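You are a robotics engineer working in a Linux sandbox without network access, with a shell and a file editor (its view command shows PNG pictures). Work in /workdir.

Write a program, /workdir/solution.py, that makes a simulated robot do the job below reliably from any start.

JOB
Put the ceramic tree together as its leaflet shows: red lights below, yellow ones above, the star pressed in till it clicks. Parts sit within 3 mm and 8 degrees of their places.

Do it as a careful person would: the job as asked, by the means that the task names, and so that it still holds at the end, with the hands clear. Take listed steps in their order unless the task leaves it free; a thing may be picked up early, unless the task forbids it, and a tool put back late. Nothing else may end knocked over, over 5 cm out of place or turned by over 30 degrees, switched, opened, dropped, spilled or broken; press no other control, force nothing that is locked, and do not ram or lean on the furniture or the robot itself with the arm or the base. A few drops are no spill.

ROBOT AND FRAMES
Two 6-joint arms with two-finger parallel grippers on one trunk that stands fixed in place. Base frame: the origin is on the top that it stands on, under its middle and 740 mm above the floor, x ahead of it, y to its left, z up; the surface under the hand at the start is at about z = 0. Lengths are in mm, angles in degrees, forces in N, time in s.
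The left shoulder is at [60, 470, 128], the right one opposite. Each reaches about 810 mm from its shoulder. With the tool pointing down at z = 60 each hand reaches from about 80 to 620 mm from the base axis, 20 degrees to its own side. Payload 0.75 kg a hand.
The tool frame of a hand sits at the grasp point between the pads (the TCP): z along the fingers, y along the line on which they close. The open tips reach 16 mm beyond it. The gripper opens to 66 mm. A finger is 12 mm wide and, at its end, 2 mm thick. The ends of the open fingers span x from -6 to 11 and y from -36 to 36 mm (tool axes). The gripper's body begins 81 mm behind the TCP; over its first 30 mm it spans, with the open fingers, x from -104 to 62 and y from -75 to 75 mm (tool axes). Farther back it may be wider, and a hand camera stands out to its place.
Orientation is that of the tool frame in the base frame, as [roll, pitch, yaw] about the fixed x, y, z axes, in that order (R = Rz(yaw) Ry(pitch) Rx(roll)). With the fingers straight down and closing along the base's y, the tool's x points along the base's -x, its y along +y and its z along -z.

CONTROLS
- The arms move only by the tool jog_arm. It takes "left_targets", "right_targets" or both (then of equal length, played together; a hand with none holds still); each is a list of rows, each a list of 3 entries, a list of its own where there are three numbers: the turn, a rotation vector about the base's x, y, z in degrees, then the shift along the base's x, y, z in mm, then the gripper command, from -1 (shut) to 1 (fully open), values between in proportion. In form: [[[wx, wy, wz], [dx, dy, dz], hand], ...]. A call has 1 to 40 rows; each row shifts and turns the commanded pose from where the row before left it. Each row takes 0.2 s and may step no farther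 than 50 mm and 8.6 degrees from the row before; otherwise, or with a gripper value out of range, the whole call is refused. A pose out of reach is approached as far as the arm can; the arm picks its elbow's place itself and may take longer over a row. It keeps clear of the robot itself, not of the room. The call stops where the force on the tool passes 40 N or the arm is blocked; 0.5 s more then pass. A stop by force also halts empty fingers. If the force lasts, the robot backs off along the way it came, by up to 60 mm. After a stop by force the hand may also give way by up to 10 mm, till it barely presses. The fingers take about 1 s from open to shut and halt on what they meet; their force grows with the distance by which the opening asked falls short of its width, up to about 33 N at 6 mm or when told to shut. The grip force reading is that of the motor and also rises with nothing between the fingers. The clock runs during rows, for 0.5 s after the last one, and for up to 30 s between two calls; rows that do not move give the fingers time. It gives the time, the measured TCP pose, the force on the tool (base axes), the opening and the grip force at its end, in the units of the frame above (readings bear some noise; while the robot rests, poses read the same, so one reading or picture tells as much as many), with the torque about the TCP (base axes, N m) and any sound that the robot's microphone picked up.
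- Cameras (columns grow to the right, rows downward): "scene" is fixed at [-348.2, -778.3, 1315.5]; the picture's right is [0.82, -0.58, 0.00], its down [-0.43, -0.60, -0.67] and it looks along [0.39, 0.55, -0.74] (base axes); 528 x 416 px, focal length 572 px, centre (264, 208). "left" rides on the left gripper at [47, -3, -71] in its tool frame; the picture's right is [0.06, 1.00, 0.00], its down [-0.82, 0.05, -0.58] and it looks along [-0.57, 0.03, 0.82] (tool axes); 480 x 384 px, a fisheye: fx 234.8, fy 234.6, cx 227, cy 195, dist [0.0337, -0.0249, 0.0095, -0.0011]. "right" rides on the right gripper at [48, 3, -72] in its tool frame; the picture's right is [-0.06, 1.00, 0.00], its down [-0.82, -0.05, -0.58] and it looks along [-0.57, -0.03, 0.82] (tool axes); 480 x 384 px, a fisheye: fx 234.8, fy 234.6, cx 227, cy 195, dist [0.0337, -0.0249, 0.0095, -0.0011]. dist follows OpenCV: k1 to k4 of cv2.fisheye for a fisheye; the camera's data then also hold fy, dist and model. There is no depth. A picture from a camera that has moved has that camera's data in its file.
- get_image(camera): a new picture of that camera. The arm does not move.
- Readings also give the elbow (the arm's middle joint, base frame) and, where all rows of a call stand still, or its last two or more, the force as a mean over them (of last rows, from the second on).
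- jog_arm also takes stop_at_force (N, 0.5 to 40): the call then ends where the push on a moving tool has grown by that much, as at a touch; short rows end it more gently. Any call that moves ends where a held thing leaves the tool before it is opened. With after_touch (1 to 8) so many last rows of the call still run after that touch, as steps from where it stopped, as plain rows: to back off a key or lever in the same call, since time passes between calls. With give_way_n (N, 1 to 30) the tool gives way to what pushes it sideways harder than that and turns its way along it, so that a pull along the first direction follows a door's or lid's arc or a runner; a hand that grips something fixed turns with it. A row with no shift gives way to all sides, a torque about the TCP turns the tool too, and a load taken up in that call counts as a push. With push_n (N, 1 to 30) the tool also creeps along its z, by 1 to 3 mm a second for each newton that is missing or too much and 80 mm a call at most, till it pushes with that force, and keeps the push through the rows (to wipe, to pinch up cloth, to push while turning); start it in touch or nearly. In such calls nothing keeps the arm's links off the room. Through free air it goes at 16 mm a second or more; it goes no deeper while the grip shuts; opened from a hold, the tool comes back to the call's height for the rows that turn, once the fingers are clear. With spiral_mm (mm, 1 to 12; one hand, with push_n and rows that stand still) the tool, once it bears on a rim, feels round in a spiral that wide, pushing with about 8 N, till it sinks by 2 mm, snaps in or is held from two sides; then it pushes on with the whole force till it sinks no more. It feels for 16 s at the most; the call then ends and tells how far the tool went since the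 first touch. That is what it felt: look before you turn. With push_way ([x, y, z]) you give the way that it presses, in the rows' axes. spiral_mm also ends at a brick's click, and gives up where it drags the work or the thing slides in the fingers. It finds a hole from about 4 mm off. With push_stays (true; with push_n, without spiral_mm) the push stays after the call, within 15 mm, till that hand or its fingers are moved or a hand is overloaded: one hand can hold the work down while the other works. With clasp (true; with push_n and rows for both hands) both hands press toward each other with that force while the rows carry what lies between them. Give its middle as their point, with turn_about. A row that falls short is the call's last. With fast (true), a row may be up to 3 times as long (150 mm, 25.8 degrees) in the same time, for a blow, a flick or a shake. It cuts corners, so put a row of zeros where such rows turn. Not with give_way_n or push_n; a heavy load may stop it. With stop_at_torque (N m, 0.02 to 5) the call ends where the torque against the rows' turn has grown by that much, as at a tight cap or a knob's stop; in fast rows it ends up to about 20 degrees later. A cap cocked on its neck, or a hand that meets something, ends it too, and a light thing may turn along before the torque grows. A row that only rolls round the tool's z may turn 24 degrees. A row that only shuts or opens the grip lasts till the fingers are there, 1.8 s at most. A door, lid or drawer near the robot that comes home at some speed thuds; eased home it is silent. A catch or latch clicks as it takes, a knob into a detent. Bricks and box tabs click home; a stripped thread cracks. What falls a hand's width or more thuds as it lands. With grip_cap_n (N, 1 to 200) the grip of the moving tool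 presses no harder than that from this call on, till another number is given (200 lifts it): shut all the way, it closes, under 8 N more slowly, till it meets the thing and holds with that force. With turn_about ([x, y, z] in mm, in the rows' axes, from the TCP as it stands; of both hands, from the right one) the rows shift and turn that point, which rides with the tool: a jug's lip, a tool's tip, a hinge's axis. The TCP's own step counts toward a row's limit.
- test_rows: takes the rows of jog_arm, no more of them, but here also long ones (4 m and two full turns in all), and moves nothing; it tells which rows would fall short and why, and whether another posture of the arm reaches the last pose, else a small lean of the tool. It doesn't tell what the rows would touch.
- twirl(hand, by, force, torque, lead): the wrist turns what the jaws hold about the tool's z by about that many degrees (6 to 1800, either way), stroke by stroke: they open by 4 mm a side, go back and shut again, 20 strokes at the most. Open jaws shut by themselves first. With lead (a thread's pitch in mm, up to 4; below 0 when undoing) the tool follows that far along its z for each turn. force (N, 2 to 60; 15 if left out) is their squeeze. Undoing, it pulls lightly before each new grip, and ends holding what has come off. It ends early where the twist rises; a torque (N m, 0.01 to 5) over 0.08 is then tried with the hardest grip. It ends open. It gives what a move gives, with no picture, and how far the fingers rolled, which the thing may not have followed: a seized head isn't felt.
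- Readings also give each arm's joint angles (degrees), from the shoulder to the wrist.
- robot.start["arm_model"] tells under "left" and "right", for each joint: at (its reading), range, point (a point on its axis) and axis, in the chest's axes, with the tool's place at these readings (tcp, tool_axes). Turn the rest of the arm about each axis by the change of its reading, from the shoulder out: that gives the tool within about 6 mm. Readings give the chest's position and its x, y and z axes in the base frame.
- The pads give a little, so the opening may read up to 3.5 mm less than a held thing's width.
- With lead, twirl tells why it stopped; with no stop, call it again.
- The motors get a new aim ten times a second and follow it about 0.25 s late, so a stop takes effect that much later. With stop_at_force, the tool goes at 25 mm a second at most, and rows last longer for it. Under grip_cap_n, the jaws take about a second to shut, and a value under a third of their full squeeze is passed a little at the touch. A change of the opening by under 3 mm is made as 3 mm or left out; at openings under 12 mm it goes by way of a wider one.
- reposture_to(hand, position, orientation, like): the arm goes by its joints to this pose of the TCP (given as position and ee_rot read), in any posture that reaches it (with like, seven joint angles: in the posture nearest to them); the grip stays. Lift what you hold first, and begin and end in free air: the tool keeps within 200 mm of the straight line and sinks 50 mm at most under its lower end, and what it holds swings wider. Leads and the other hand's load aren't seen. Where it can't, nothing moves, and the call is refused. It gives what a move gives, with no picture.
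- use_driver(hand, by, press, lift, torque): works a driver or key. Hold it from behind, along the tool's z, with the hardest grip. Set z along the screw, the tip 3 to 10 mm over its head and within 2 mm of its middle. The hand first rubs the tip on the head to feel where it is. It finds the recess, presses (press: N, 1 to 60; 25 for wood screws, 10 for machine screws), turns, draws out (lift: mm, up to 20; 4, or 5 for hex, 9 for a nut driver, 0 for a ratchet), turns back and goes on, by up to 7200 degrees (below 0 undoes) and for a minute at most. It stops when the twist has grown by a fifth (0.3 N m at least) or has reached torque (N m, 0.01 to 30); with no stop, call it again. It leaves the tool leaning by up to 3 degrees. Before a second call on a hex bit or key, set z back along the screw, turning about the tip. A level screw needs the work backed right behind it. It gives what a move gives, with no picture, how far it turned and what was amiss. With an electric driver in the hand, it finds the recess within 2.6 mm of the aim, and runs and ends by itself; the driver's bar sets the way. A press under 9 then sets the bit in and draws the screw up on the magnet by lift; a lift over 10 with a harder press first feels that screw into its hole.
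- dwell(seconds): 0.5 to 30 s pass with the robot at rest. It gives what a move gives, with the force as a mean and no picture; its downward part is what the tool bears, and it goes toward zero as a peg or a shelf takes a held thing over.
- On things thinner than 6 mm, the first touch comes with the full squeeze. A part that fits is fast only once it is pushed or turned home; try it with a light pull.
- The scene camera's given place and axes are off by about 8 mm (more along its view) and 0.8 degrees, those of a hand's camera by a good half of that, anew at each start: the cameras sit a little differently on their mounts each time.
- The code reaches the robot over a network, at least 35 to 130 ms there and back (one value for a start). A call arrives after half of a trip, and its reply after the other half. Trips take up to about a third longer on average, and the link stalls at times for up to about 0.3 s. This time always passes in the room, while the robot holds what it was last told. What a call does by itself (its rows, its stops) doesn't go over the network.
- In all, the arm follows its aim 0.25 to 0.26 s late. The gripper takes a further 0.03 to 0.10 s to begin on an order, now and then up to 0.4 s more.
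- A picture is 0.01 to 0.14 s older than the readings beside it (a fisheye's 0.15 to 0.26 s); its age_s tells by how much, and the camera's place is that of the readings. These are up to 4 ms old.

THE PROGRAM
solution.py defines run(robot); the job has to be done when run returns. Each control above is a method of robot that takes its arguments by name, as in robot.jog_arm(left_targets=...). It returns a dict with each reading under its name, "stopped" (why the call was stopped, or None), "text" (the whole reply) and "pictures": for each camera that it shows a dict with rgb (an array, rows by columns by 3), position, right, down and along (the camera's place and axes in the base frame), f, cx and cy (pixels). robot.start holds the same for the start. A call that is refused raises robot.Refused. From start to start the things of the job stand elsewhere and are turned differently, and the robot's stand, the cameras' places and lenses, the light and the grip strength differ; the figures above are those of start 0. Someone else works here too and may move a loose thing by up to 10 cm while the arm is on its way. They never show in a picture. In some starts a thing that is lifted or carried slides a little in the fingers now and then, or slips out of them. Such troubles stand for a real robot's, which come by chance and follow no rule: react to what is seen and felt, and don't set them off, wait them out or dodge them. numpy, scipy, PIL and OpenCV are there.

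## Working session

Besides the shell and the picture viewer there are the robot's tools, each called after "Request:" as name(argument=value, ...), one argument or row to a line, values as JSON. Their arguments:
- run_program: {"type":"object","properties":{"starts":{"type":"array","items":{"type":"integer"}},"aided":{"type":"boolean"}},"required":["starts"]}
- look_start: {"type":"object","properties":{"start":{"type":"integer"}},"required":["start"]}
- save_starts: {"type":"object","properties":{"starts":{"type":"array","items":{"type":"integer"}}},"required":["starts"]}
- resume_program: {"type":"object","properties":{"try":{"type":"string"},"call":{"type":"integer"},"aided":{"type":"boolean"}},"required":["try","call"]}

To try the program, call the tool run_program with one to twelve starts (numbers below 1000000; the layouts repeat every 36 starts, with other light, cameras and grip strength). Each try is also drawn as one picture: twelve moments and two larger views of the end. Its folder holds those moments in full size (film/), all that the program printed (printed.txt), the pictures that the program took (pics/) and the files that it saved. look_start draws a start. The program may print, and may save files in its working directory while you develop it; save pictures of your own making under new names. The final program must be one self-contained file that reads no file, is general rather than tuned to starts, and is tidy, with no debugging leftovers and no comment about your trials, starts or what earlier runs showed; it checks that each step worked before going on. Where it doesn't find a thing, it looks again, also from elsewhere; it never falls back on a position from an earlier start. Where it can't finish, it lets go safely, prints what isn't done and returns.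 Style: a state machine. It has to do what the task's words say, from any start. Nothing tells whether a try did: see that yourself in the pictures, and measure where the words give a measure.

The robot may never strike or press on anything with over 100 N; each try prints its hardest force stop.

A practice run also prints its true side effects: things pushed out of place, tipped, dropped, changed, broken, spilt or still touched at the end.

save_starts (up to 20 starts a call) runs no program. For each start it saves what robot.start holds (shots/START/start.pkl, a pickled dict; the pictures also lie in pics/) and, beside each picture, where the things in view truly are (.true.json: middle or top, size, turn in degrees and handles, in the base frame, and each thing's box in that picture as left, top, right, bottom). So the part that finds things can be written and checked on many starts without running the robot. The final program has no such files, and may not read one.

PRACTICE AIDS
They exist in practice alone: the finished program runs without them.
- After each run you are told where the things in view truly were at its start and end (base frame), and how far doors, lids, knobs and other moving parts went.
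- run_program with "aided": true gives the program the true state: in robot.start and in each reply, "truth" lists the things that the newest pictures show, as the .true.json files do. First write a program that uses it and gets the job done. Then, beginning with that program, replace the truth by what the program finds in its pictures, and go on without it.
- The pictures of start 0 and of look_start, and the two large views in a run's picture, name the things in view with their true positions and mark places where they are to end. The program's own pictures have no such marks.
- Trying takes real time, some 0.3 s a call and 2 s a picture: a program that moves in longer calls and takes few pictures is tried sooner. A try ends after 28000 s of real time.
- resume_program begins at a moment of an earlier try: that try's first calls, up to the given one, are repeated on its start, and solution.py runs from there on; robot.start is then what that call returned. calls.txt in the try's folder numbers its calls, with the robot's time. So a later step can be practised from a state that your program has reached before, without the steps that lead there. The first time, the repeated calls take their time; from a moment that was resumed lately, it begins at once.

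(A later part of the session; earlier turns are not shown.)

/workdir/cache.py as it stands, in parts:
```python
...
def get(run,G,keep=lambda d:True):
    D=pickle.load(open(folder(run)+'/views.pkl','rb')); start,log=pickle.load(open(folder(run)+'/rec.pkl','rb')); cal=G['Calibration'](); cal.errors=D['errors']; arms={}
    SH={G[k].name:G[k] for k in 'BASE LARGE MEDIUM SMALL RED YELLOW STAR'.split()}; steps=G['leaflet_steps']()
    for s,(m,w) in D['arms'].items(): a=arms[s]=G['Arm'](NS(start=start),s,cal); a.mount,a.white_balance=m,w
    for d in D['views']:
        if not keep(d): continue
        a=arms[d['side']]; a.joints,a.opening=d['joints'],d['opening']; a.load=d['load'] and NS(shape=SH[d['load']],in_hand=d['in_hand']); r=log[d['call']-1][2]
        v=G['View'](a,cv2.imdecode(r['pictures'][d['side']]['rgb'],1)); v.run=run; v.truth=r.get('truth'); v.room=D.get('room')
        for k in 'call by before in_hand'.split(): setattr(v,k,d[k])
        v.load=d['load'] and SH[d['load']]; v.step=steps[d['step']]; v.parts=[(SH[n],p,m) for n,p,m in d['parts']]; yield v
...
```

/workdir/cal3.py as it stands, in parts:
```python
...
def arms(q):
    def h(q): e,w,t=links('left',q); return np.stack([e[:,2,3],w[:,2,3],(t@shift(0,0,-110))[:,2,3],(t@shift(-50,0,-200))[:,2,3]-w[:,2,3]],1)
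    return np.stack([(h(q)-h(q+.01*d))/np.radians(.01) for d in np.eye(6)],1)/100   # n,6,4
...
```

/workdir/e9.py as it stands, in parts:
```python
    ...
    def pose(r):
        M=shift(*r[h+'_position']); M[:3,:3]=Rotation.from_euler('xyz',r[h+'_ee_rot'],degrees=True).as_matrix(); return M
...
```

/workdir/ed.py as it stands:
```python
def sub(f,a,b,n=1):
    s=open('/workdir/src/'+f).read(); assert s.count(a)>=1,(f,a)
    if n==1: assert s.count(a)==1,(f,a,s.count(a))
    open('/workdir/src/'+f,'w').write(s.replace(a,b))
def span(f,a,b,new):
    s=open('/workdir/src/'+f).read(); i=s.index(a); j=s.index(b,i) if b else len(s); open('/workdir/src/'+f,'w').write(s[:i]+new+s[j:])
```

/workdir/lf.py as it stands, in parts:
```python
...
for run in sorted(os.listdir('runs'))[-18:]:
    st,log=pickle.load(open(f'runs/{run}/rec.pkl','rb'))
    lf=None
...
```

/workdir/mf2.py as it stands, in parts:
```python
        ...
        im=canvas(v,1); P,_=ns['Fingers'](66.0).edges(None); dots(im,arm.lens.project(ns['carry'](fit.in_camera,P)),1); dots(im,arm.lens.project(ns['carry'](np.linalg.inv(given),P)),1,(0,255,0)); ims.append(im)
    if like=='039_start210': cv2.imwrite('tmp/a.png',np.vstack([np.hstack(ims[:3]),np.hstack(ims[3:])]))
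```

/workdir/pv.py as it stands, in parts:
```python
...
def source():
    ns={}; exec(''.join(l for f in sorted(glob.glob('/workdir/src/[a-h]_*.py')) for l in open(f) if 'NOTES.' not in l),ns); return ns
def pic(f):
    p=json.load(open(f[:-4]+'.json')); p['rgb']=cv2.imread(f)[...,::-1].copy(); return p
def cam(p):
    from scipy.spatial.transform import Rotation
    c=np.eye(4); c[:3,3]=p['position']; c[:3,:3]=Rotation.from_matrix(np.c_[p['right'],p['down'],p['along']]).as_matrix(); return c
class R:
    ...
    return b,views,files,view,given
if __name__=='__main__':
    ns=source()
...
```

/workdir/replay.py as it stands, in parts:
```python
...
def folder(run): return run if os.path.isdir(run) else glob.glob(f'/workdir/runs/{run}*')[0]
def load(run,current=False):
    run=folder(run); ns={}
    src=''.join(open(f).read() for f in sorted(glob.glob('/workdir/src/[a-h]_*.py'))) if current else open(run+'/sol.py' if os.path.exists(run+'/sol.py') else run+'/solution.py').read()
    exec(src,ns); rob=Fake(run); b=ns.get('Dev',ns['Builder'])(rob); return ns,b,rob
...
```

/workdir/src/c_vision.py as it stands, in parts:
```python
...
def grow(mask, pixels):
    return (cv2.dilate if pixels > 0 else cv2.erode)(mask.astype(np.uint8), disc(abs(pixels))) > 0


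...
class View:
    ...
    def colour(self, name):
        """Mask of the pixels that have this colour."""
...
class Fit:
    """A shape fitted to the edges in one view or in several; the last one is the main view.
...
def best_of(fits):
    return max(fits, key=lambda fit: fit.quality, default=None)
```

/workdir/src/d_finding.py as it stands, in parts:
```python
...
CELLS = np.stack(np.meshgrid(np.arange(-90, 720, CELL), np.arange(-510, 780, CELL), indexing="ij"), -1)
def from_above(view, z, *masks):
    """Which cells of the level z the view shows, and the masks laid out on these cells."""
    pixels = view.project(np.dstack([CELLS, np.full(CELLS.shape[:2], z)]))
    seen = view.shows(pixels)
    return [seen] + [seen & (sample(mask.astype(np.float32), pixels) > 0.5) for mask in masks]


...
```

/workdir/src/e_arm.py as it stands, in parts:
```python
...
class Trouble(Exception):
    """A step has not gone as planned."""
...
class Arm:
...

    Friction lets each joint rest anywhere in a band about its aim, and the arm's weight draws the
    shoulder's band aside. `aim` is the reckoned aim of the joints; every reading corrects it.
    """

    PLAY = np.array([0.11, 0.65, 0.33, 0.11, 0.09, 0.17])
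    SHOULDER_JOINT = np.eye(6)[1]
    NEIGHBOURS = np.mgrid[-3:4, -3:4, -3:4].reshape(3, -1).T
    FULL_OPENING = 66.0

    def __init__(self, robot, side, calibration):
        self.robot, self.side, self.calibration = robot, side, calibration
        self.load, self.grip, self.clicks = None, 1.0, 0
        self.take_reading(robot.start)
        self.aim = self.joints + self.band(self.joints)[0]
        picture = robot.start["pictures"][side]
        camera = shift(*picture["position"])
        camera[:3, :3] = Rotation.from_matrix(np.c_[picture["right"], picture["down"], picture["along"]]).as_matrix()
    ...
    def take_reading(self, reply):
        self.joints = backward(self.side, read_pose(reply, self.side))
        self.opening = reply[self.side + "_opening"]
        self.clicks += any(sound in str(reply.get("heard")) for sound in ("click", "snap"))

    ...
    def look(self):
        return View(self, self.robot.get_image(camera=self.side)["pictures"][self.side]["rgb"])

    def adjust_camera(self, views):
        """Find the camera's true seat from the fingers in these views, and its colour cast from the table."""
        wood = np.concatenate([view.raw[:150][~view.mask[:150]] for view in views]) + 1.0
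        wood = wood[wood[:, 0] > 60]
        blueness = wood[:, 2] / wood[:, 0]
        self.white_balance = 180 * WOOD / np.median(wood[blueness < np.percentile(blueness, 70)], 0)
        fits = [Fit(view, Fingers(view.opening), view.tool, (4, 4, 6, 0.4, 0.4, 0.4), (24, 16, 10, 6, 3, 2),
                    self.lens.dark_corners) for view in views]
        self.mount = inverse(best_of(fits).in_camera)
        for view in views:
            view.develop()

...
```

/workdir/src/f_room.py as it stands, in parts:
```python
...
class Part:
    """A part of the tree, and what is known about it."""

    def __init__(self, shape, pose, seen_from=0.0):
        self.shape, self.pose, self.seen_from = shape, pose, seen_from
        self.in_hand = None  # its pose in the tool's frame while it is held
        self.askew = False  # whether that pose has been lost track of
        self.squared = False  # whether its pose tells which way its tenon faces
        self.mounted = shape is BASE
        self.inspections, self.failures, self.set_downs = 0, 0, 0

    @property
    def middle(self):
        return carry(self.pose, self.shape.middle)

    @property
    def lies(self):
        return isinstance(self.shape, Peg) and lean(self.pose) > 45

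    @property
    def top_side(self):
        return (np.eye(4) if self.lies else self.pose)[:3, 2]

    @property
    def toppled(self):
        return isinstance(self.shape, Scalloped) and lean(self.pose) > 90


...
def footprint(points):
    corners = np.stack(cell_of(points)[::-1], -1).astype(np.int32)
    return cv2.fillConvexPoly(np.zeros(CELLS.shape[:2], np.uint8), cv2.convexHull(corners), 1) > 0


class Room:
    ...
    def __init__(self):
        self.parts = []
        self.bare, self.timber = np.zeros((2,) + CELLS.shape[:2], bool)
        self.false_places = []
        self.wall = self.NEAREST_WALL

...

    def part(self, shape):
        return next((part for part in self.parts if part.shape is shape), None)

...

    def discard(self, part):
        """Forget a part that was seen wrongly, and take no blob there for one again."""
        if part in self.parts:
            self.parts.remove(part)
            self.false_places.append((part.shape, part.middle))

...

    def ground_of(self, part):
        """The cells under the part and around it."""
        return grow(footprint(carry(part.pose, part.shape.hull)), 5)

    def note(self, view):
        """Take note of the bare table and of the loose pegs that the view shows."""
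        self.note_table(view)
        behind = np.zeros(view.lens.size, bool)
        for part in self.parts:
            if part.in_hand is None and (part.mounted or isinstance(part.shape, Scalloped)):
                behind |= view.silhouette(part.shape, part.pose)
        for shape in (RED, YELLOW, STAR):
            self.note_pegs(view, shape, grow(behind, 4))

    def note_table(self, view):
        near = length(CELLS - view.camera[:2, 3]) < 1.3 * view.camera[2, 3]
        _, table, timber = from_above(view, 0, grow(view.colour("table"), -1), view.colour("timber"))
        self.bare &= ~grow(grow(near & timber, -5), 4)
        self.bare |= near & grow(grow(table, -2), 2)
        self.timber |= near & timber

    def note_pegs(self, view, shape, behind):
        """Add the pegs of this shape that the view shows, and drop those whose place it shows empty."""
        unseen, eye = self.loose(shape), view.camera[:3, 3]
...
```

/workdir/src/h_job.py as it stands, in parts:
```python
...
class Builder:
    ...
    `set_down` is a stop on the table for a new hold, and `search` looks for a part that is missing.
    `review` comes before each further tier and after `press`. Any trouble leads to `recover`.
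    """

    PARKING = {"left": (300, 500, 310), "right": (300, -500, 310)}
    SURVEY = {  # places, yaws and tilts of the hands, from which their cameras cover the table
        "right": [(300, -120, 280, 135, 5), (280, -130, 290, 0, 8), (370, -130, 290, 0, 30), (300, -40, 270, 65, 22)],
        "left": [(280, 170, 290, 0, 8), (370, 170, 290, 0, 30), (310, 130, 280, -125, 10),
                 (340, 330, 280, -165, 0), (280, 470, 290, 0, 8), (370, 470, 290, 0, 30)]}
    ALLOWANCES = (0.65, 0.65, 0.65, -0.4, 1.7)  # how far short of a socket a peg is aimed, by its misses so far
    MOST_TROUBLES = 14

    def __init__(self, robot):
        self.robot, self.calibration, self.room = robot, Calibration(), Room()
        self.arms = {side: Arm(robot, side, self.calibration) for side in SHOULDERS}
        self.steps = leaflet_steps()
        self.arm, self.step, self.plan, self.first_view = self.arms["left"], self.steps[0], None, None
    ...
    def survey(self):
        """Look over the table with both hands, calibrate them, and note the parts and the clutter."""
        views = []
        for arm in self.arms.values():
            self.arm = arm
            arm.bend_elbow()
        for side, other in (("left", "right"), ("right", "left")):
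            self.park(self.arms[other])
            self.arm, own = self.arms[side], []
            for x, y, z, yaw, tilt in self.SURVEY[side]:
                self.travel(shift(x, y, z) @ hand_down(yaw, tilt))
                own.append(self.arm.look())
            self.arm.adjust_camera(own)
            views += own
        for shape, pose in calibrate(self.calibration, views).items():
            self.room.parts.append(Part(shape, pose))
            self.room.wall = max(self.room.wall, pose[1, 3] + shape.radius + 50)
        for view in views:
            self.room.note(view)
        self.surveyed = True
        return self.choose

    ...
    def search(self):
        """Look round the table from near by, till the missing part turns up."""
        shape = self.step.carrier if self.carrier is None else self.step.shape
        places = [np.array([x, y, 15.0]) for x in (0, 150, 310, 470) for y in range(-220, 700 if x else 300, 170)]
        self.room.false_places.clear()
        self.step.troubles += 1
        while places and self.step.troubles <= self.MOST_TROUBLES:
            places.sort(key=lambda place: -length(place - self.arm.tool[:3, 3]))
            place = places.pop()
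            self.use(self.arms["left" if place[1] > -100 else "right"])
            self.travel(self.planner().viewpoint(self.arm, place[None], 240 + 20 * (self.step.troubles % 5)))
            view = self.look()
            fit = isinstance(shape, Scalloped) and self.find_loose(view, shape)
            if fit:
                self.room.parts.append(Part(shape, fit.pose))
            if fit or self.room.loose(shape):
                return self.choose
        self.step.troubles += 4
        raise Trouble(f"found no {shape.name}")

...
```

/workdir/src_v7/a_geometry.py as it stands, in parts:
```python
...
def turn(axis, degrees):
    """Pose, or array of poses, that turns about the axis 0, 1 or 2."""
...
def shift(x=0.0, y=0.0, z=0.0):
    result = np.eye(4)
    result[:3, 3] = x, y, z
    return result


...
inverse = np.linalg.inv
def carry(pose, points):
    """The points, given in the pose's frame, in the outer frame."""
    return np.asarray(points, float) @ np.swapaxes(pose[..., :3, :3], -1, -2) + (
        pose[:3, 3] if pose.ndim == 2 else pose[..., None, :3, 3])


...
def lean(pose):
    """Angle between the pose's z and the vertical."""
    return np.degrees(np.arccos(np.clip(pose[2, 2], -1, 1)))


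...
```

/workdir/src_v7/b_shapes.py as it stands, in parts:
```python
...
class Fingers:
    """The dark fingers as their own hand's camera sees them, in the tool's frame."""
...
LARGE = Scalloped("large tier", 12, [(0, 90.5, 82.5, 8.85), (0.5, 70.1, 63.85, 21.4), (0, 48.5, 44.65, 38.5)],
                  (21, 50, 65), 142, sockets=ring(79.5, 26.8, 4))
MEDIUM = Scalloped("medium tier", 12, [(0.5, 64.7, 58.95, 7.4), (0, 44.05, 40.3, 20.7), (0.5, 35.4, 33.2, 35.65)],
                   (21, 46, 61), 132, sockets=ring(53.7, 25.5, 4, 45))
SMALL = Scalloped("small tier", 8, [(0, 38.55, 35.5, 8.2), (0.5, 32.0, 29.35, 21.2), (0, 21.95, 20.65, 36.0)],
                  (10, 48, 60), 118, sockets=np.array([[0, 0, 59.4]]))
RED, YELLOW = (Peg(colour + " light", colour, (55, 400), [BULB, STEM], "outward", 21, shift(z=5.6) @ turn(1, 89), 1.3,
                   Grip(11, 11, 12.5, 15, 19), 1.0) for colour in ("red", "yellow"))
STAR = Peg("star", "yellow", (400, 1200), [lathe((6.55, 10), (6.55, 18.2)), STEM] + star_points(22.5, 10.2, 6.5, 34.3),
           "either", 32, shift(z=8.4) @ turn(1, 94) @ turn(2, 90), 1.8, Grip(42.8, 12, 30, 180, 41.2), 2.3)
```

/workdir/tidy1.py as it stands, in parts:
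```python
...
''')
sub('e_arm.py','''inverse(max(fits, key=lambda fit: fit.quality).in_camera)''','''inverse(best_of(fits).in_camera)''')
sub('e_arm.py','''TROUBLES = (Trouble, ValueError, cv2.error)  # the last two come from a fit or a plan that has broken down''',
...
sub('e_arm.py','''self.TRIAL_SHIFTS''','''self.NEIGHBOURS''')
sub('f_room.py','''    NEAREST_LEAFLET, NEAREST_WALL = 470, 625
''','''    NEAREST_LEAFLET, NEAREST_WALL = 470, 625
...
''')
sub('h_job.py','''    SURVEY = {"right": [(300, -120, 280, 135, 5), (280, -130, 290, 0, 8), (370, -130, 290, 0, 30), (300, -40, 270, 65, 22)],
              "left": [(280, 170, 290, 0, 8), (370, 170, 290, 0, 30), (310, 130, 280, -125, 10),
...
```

```bash
cd /workdir && export OMP_NUM_THREADS=1 OPENBLAS_NUM_THREADS=1 && cp -r src src_v8 && cat > fix1.py <<'E'
from ed import sub
sub('e_arm.py','''        fits = [Fit(view, Fingers(view.opening), view.tool, (4, 4, 6, 0.4, 0.4, 0.4), (24, 16, 10, 6, 3, 2),
                    self.lens.dark_corners) for view in views]
        self.mount = inverse(best_of(fits).in_camera)
''','''        fit = best_of(Fit(view, Fingers(view.opening), view.camera @ inverse(self.mount @ shift(*offset)),
                          (4, 4, 6, 0.4, 0.4, 0.4), (24, 16, 10, 6, 3, 2), self.lens.dark_corners)
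                      for view in views for offset in self.CAMERA_OFFSETS)
        if fit.quality < 0.65:
            raise Trouble(f"the {self.side} camera cannot make out the fingers")
        self.mount = inverse(fit.in_camera)
''')
sub('e_arm.py','''    FULL_OPENING = 66.0
''','''    CAMERA_OFFSETS = np.mgrid[-1:2, -1:2, -1:2].reshape(3, -1).T * (7, 7, 13)  # from its given seat, in its own axes
    FULL_OPENING = 66.0
''')
sub('f_room.py','''    def discard(self, part):
''','''    def add_ceramic(self, shape, pose):
        """Take note of the base or of a tier; one that stands on the table shows that the wall is farther off."""
        self.parts.append(Part(shape, pose))
        self.wall = max(self.wall, pose[1, 3] + shape.radius + 50 * (lean(pose) < 4))

    def discard(self, part):
''')
sub('h_job.py','''            self.room.parts.append(Part(shape, pose))
            self.room.wall = max(self.room.wall, pose[1, 3] + shape.radius + 50)
''','''            self.room.add_ceramic(shape, pose)
''')
sub('h_job.py','''                self.room.parts.append(Part(shape, fit.pose))
''','''                self.room.add_ceramic(shape, fit.pose)
''')
sub('h_job.py','''                 (340, 330, 280, -165, 0), (280, 470, 290, 0, 8), (370, 470, 290, 0, 30)]}''',
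'''                 (340, 330, 280, -165, 0), (280, 470, 290, 0, 8), (370, 470, 290, 0, 30), (300, 420, 290, 90, 10)]}''')
E
python3 fix1.py && cat > mf3.py <<'E'
"""mount fit from wrong given seats"""
from pv import *
import time
ns=source(); k=int(sys.argv[1]); rng=np.random.default_rng(k)
runs=[r for r in sorted(os.listdir('runs')) if r[:3] in('035','037','038')][k::2]
rob=R(); rob.start=pickle.load(open('runs/039_start200/rec.pkl','rb'))[0]
for run in runs:
    files=[f for f in sorted(glob.glob(folder(run)+'/pics/*.png')) if 'scene' not in f][2:12]; out=run
    for side in ('left','right'):
        res=[]
        for trial in range(2):
            b=ns['Builder'](rob); arm=b.arms[side]; given=arm.mount.copy(); views=[]
            if trial:
                off=rng.choice([-1,1],3)*rng.uniform(.6,1,3)*[13,13,24]; arm.mount=res[0]@ns['shift'](*off)
            for f in files:
                if side in os.path.basename(f):
                    p=pic(f); arm.joints=ns['backward'](side,cam(p)@np.linalg.inv(given)); arm.opening=66.0; views.append(ns['View'](arm,p['rgb']))
            t0=time.process_time()
            try: arm.adjust_camera(views)
            except ns['Trouble'] as e: out+=' TROUBLE'
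            res.append(arm.mount)
        out+=f" | {ns['twist'](np.linalg.inv(given)@res[0]).round(1).tolist()} redo {np.abs(ns['twist'](np.linalg.inv(res[0])@res[1])).max():.1f}"
    print(out,'cpu %.1f'%(time.process_time()-t0),flush=True)
E
(python3 mf3.py 0 > tmp/o1.txt 2>&1 & python3 mf3.py 1 > tmp/o2.txt 2>&1; wait); sort tmp/o1.txt tmp/o2.txt | sed 's/_start/:/; s/, /,/g'
```

```text
035:117 | [-4.4,4.3,-9.7,0.5,0.2,0.3] redo 0.0 | [0.9,1.3,2.1,0.7,0.1,-0.3] redo 0.1 cpu 0.7
035:118 | [0.8,0.3,-1.4,0.5,-0.1,0.3] redo 0.1 | [-1.7,0.0,7.2,-0.2,-0.1,0.2] redo 0.0 cpu 0.7
035:119 | [0.4,0.0,-7.6,0.5,0.4,0.1] redo 0.1 | [0.7,-2.4,5.0,0.1,0.5,0.2] redo 0.1 cpu 0.7
035:120 | [3.0,2.2,-1.6,0.6,0.1,-0.1] redo 0.1 | [-3.6,3.7,12.9,0.6,-0.2,-0.1] redo 0.0 cpu 0.7
035:121 | [-7.3,4.4,-9.7,0.3,0.1,-0.2] redo 0.0 | [3.0,-1.3,1.6,-0.0,-0.4,-0.0] redo 0.1 cpu 0.7
035:122 | [3.3,-3.2,-3.2,0.0,0.1,0.1] redo 0.0 | [0.7,-0.7,3.2,0.5,-0.1,0.0] redo 0.0 cpu 0.7
035:123 | [4.4,-2.8,7.1,0.0,0.3,-0.2] redo 0.0 | [7.7,3.9,-10.8,0.4,-0.3,-0.3] redo 0.1 cpu 0.7
035:124 | [-0.4,-0.5,-5.5,0.6,0.1,-0.3] redo 0.0 | [1.4,-0.0,-4.2,0.3,-0.1,-0.2] redo 0.0 cpu 0.7
035:125 | [-3.9,1.1,9.2,0.6,0.1,0.0] redo 0.1 | [-0.2,5.4,-3.4,0.0,-0.5,-0.1] redo 0.2 cpu 0.8
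037:135 | [-1.6,1.4,-2.1,0.4,-0.3,-0.2] redo 0.1 | [0.0,-1.6,-1.6,0.6,0.1,0.4] redo 0.0 cpu 0.7
037:136 | [-2.5,2.1,7.6,0.0,-0.5,-0.1] redo 0.1 | [-1.9,-1.5,5.1,-0.0,-0.2,0.1] redo 0.0 cpu 0.7
037:137 | [5.6,3.3,4.9,0.2,0.2,-0.5] redo 0.0 | [-2.8,-2.6,-1.4,0.4,0.1,0.3] redo 0.1 cpu 0.8
037:138 | [-4.4,3.3,-7.4,0.3,-0.1,0.4] redo 0.1 | [-2.5,0.4,-4.9,0.4,-0.0,-0.2] redo 0.0 cpu 0.8
037:139 | [-1.2,-2.6,3.1,0.6,-0.0,-0.1] redo 0.1 | [-3.3,2.6,-5.8,-0.2,-0.1,0.4] redo 0.1 cpu 0.8
037:140 | [-3.0,0.1,4.4,0.4,-0.0,0.4] redo 0.0 | [0.3,3.5,-4.0,0.5,0.0,0.0] redo 0.0 cpu 0.7
037:141 | [3.9,2.5,-0.7,0.2,-0.1,0.2] redo 0.1 | [3.2,2.9,0.1,0.1,0.2,-0.4] redo 0.0 cpu 0.7
037:142 | [3.6,0.1,17.1,0.0,0.2,-0.1] redo 0.1 | [3.4,0.8,-4.6,0.2,0.2,0.6] redo 0.0 cpu 0.8
037:143 | [-3.1,-5.7,2.6,0.5,0.2,0.0] redo 0.1 | [-1.7,0.2,0.5,-0.1,0.0,-0.3] redo 0.0 cpu 0.7
038:200 | [-4.8,0.6,-11.5,0.2,0.0,-0.4] redo 0.0 | [-1.4,0.8,11.6,-0.5,-0.5,0.1] redo 0.2 cpu 0.7
038:201 | [-0.1,-3.7,3.9,0.2,-0.2,0.3] redo 0.1 | [-2.1,-0.1,-2.5,0.6,-0.1,0.0] redo 0.0 cpu 0.8
038:202 | [4.2,0.7,-8.8,0.1,0.3,0.1] redo 0.1 | [-1.2,1.0,-2.0,-0.0,0.4,0.6] redo 0.1 cpu 0.7
038:203 | [3.3,-1.7,-3.1,0.2,-0.3,0.0] redo 0.1 | [1.2,0.1,2.4,0.7,0.2,-0.4] redo 0.1 cpu 0.8
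038:204 | [-1.9,-1.0,5.8,0.0,-0.3,0.1] redo 0.0 | [-3.0,3.9,-5.1,-0.2,-0.1,0.0] redo 0.1 cpu 0.8
038:205 | [0.5,0.4,3.3,0.5,-0.1,-0.2] redo 0.0 | [1.3,6.8,-2.5,0.5,-0.2,0.1] redo 0.1 cpu 0.7
038:206 | [0.9,-1.9,-3.6,0.3,-0.4,0.2] redo 0.1 | [1.5,3.7,-1.1,0.3,0.1,0.0] redo 0.0 cpu 0.8
038:207 | [1.3,5.7,0.7,0.2,-0.0,-0.4] redo 0.0 | [-0.2,2.2,2.5,-0.1,0.0,0.0] redo 0.0 cpu 0.8
038:208 | [1.2,2.4,-6.8,0.3,0.0,0.5] redo 0.0 | [1.1,-1.1,11.0,0.1,0.1,0.0] redo 0.0 cpu 0.8
038:209 | [-3.2,0.8,-0.9,0.0,0.0,-0.2] redo 0.0 | [2.8,-1.4,-4.3,0.5,-0.0,0.1] redo 0.1 cpu 0.8
038:210 | [-1.3,4.4,-11.5,0.4,0.1,0.1] redo 0.0 | [-1.7,4.2,3.4,0.3,0.0,-0.1] redo 0.0 cpu 0.8
038:211 | [-0.1,-2.8,-8.1,0.0,-0.0,0.2] redo 0.0 | [-1.5,5.2,2.7,0.0,-0.1,-0.5] redo 0.0 cpu 0.8
```

```bash
cd /workdir && export OMP_NUM_THREADS=1 OPENBLAS_NUM_THREADS=1 && cat > bm1.py <<'E'
from pv import *
ns=source(); globals().update({k:ns[k] for k in 'grow CELLS carry shift turn footprint'.split()})
tiles=[]
for run in [r for r in sorted(os.listdir('runs')) if r[:3] in('036','037','039')][:21]:
    V=pickle.load(open(f'runs/{run}/views.pkl','rb')); bare,timber=V['room']; st,log=pickle.load(open(f'runs/{run}/rec.pkl','rb'))
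    T=[t for n,k,r in log if n=='get_image' for t in r.get('truth') or [] if t['name']=='peg block']
    if not T: print(run,'no block'); continue
    t=T[-1]; block=grow(grow(timber&~bare,-5),5)
    im=np.where(bare[...,None],np.uint8([200,220,230]),np.where(timber[...,None],np.uint8([60,120,200]),np.uint8([90,90,90]))); im[block]=(30,60,150)
    c=np.array(ns['cell_of'](np.array(t['centre']))); im=im[c[0]-24:c[0]+24,c[1]-44:c[1]+44]; im=cv2.resize(im,None,fx=4,fy=4,interpolation=cv2.INTER_NEAREST)
    P=carry(shift(*t['centre'])@turn(2,t['yaw']),[(i*t['size'][0]/2,j*t['size'][1]/2,0) for i,j in((-1,-1),(-1,1),(1,1),(1,-1))])
    uv=((P[:,:2]-CELLS[0,0])/3-(c-[24,44])+.5)*4
    cv2.polylines(im,[uv[:,::-1].round().astype(np.int32)],True,(0,255,0),1); cv2.putText(im,run[-3:]+str(t['size']),(3,12),0,.4,(0,0,0)); tiles.append(im)
tiles=tiles[:20]; tiles+=[0*tiles[0]]*(20-len(tiles))
cv2.imwrite('tmp/a.png',np.vstack([np.hstack(tiles[i:i+4]) for i in range(0,20,4)]))
E
python3 bm1.py
```

```text
(no output)
```

View /workdir/tmp/a.png

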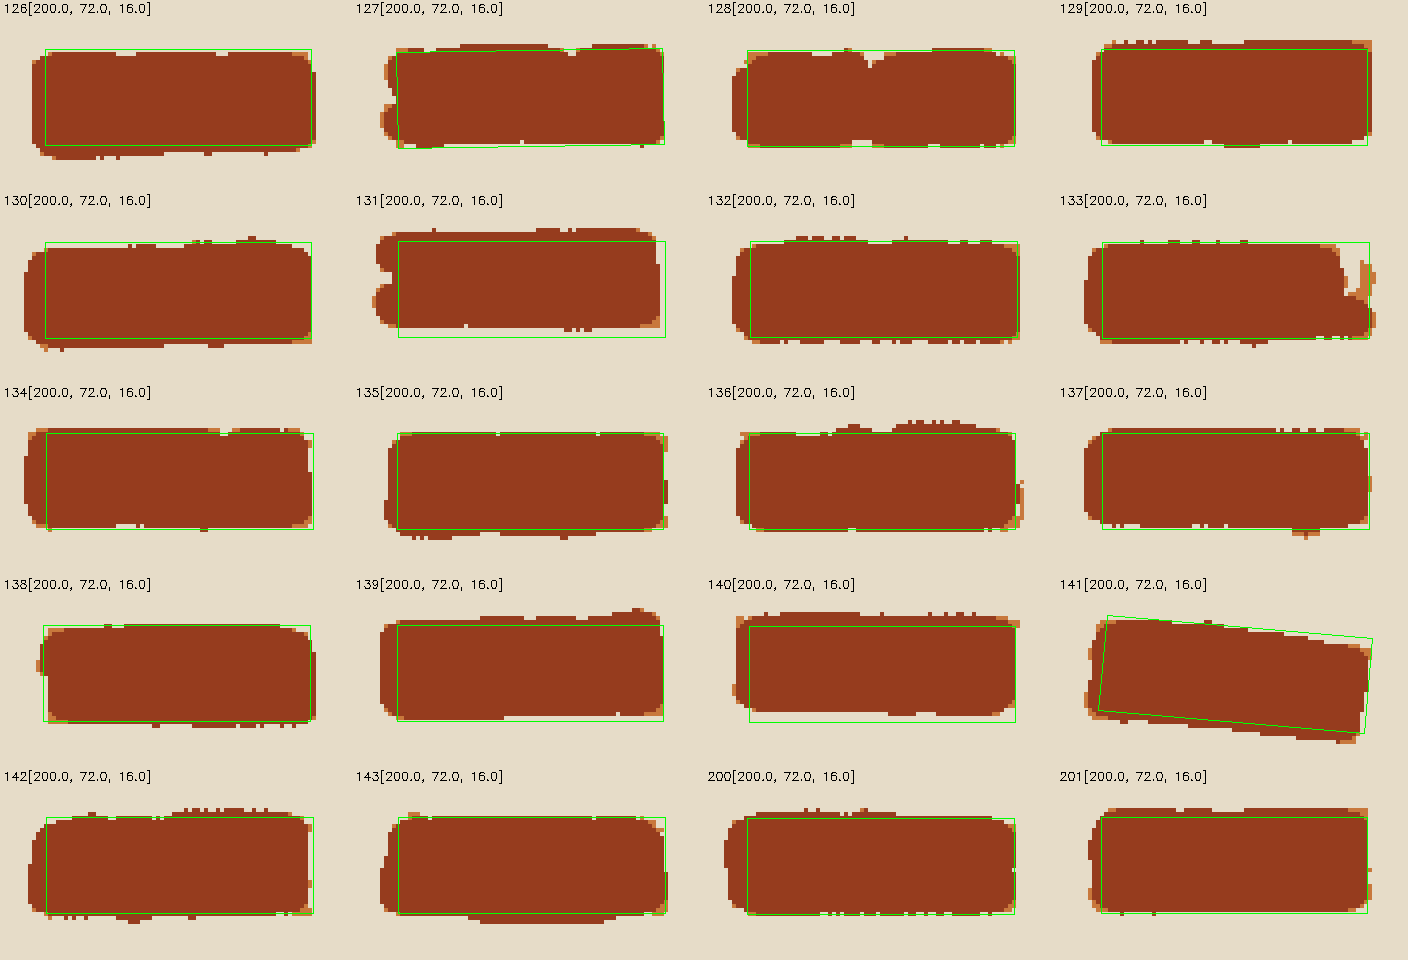

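```bash
cd /workdir && export OMP_NUM_THREADS=1 OPENBLAS_NUM_THREADS=1 && cat > fix2.py <<'E'
from ed import sub,span
# block map
sub('f_room.py','''        self.bare, self.timber = np.zeros((2,) + CELLS.shape[:2], bool)
''','''        self.bare, self.timber, self.block = np.zeros((3,) + CELLS.shape[:2], bool)
''')
span('f_room.py','    def ground_of(self, part):','    def note(self, view):','''    def ground_of(self, part):
        """The cells under the part and around it, as far as they are not those of a wooden block."""
        return grow(footprint(carry(part.pose, part.shape.hull)), 5) & ~grow(grow(grow(self.block, 2), -6), 4)

''')
sub('f_room.py','''        _, table, timber = from_above(view, 0, grow(view.colour("table"), -1), view.colour("timber"))
''','''        masks = grow(view.colour("table"), -1), view.colour("timber")
        (_, table, timber), (_, table_beyond, timber_top) = (from_above(view, z, *masks) for z in (0, 15))
''')
sub('f_room.py','''        self.timber |= near & timber
''','''        self.timber |= near & timber
        self.block &= ~(near & (table | table_beyond))
        self.block |= near & timber & timber_top
''')
E
python3 fix2.py && cat > bm2.py <<'E'
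from pv import *
ns=source(); globals().update({k:ns[k] for k in 'grow CELLS carry shift turn footprint'.split()})
def views_of(run):
    V=pickle.load(open(f'runs/{run}/views.pkl','rb')); st,log=pickle.load(open(f'runs/{run}/rec.pkl','rb'))
    rob=R(); rob.start=st; b=ns['Builder'](rob); b.calibration.errors=V['errors']
    for s,a in b.arms.items(): a.mount,a.white_balance=V['arms'][s]
    SH={s.name:s for s in map(ns.get,'BASE LARGE MEDIUM SMALL RED YELLOW STAR'.split())}; info={v['call']:v for v in V['views']}
    for i,(n,k,r) in enumerate(log):
        if n=='get_image':
            a=b.arms[k['camera']]; v=info.get(i+1); a.load=None
            if v:
                a.joints,a.opening=v['joints'],v['opening']
                if v['load'] and v['in_hand'] is not None: a.load=ns['Part'](SH[v['load']],np.eye(4)); a.load.in_hand=v['in_hand']
            else: a.take_reading([q for m,_,q in log[:i] if m=='jog_arm'][-1])
            yield b,ns['View'](a,cv2.imdecode(r['pictures'][a.side]['rgb'],1)),v,r.get('truth'),SH
if __name__=='__main__':
  tiles=[]; k=int(sys.argv[1])
  for run in [r for r in sorted(os.listdir('runs')) if r[:3] in('036','037','039')][:20][k::2]:
    n=0; T=[]; snaps=[]; offs=[]
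    for b,view,v,truth,SH in views_of(run):
        b.room.note_table(view); n+=1; T+=[t for t in truth or [] if t['name']=='peg block']
        if n in(10,60): snaps.append(b.room.block.copy())
        if n>=60: break
    t=T[-1]
    for raw in snaps:
        solid=grow(grow(grow(raw,2),-6),4); im=np.where(raw[...,None],np.uint8([60,120,200]),np.uint8([200,220,230])); im[solid]=(30,60,150)
        c=np.array(ns['cell_of'](np.array(t['centre']))); others=ns['CELLS'][solid&~grow(footprint(carry(shift(*t['centre'])@turn(2,t['yaw']),[(i*100,j*36,0) for i in(-1,1) for j in(-1,1)])),5)]
        others=others[others[:,1]>t['centre'][1]-130]
        im=cv2.resize(im[c[0]-24:c[0]+24,c[1]-44:c[1]+44],None,fx=4,fy=4,interpolation=cv2.INTER_NEAREST)
        P=carry(shift(*t['centre'])@turn(2,t['yaw']),[(i*100,j*36,0) for i,j in((-1,-1),(-1,1),(1,1),(1,-1))])
        uv=((P[:,:2]-CELLS[0,0])/3-(c-[24,44])+.5)*4
        cv2.polylines(im,[uv[:,::-1].round().astype(np.int32)],True,(0,255,0),1); cv2.putText(im,run[-3:]+f' other {len(others)} {others.mean(0).round() if len(others) else ""}',(3,12),0,.4,(0,0,0)); tiles.append(im)
  cv2.imwrite(f'tmp/{"ab"[k]}.png',np.vstack([np.hstack(tiles[i:i+4]) for i in range(0,20,4)]))
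E
(python3 bm2.py 0 & python3 bm2.py 1; wait)
```

```text
(no output)
```

View /workdir/tmp/b.png

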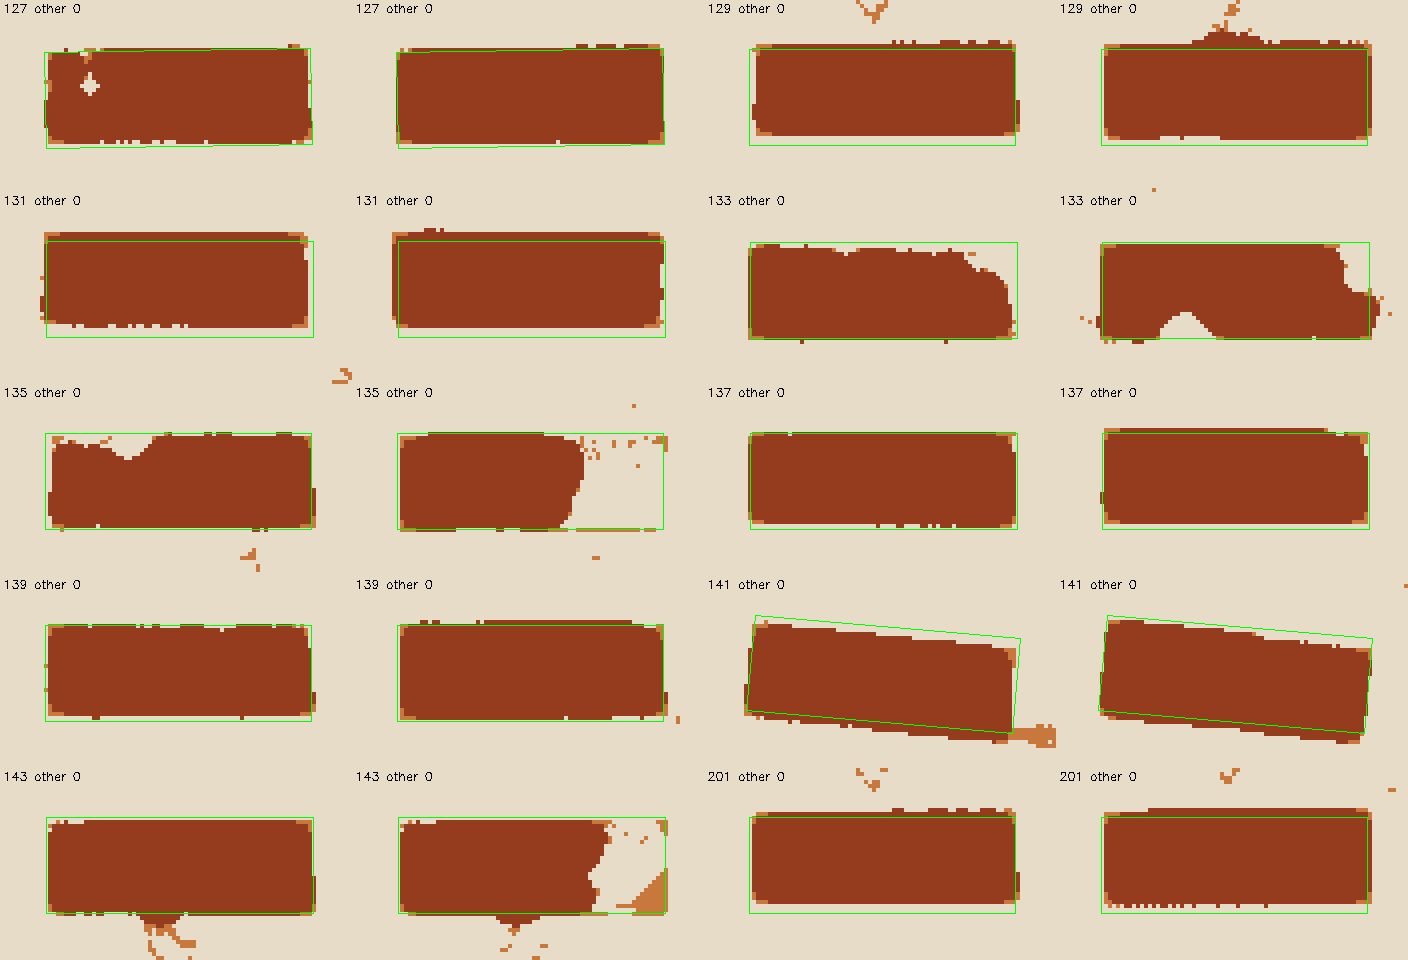

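```bash
cd /workdir && export OMP_NUM_THREADS=1 OPENBLAS_NUM_THREADS=1 && cat > fix3.py <<'E'
from ed import sub,span
sub('f_room.py','''        self.bare, self.timber, self.block = np.zeros((3,) + CELLS.shape[:2], bool)
''','''        self.bare, self.timber = np.zeros((2,) + CELLS.shape[:2], bool)
        self.block_votes = np.zeros(CELLS.shape[:2])  # for a wooden block on each cell, less those against
''')
sub('f_room.py','''        return grow(footprint(carry(part.pose, part.shape.hull)), 5) & ~grow(grow(grow(self.block, 2), -6), 4)
''','''        return grow(footprint(carry(part.pose, part.shape.hull)), 5) & ~self.block
''')
sub('f_room.py','''    def part(self, shape):
''','''    @property
    def block(self):
        return grow(grow(grow(self.block_votes > 0, 2), -6), 4)

    def part(self, shape):
''')
sub('f_room.py','''        masks = grow(view.colour("table"), -1), view.colour("timber")
''','''        masks = grow(view.colour("table"), -1), view.colour("timber") & ~grow(view.colour("yellow"), 3)
''')
sub('f_room.py','''        self.block &= ~(near & (table | table_beyond))
        self.block |= near & timber & timber_top
''','''        self.block_votes = np.clip(self.block_votes + near * (1.0 * (timber & timber_top) - (table | table_beyond)), -3, 4)
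''')
E
python3 fix3.py && sed -i 's/snaps.append(b.room.block.copy())/snaps.append(b.room.block_votes>0)/' bm2.py && (python3 bm2.py 0 & python3 bm2.py 1; wait); python3 -c "
import cv2,numpy as np
a,b=[cv2.imread(f'tmp/{k}.png') for k in 'ab']; cv2.imwrite('tmp/c.png',cv2.resize(np.hstack([a,b]),None,fx=.55,fy=.55,interpolation=cv2.INTER_AREA))"
```

```text
(no output)
```

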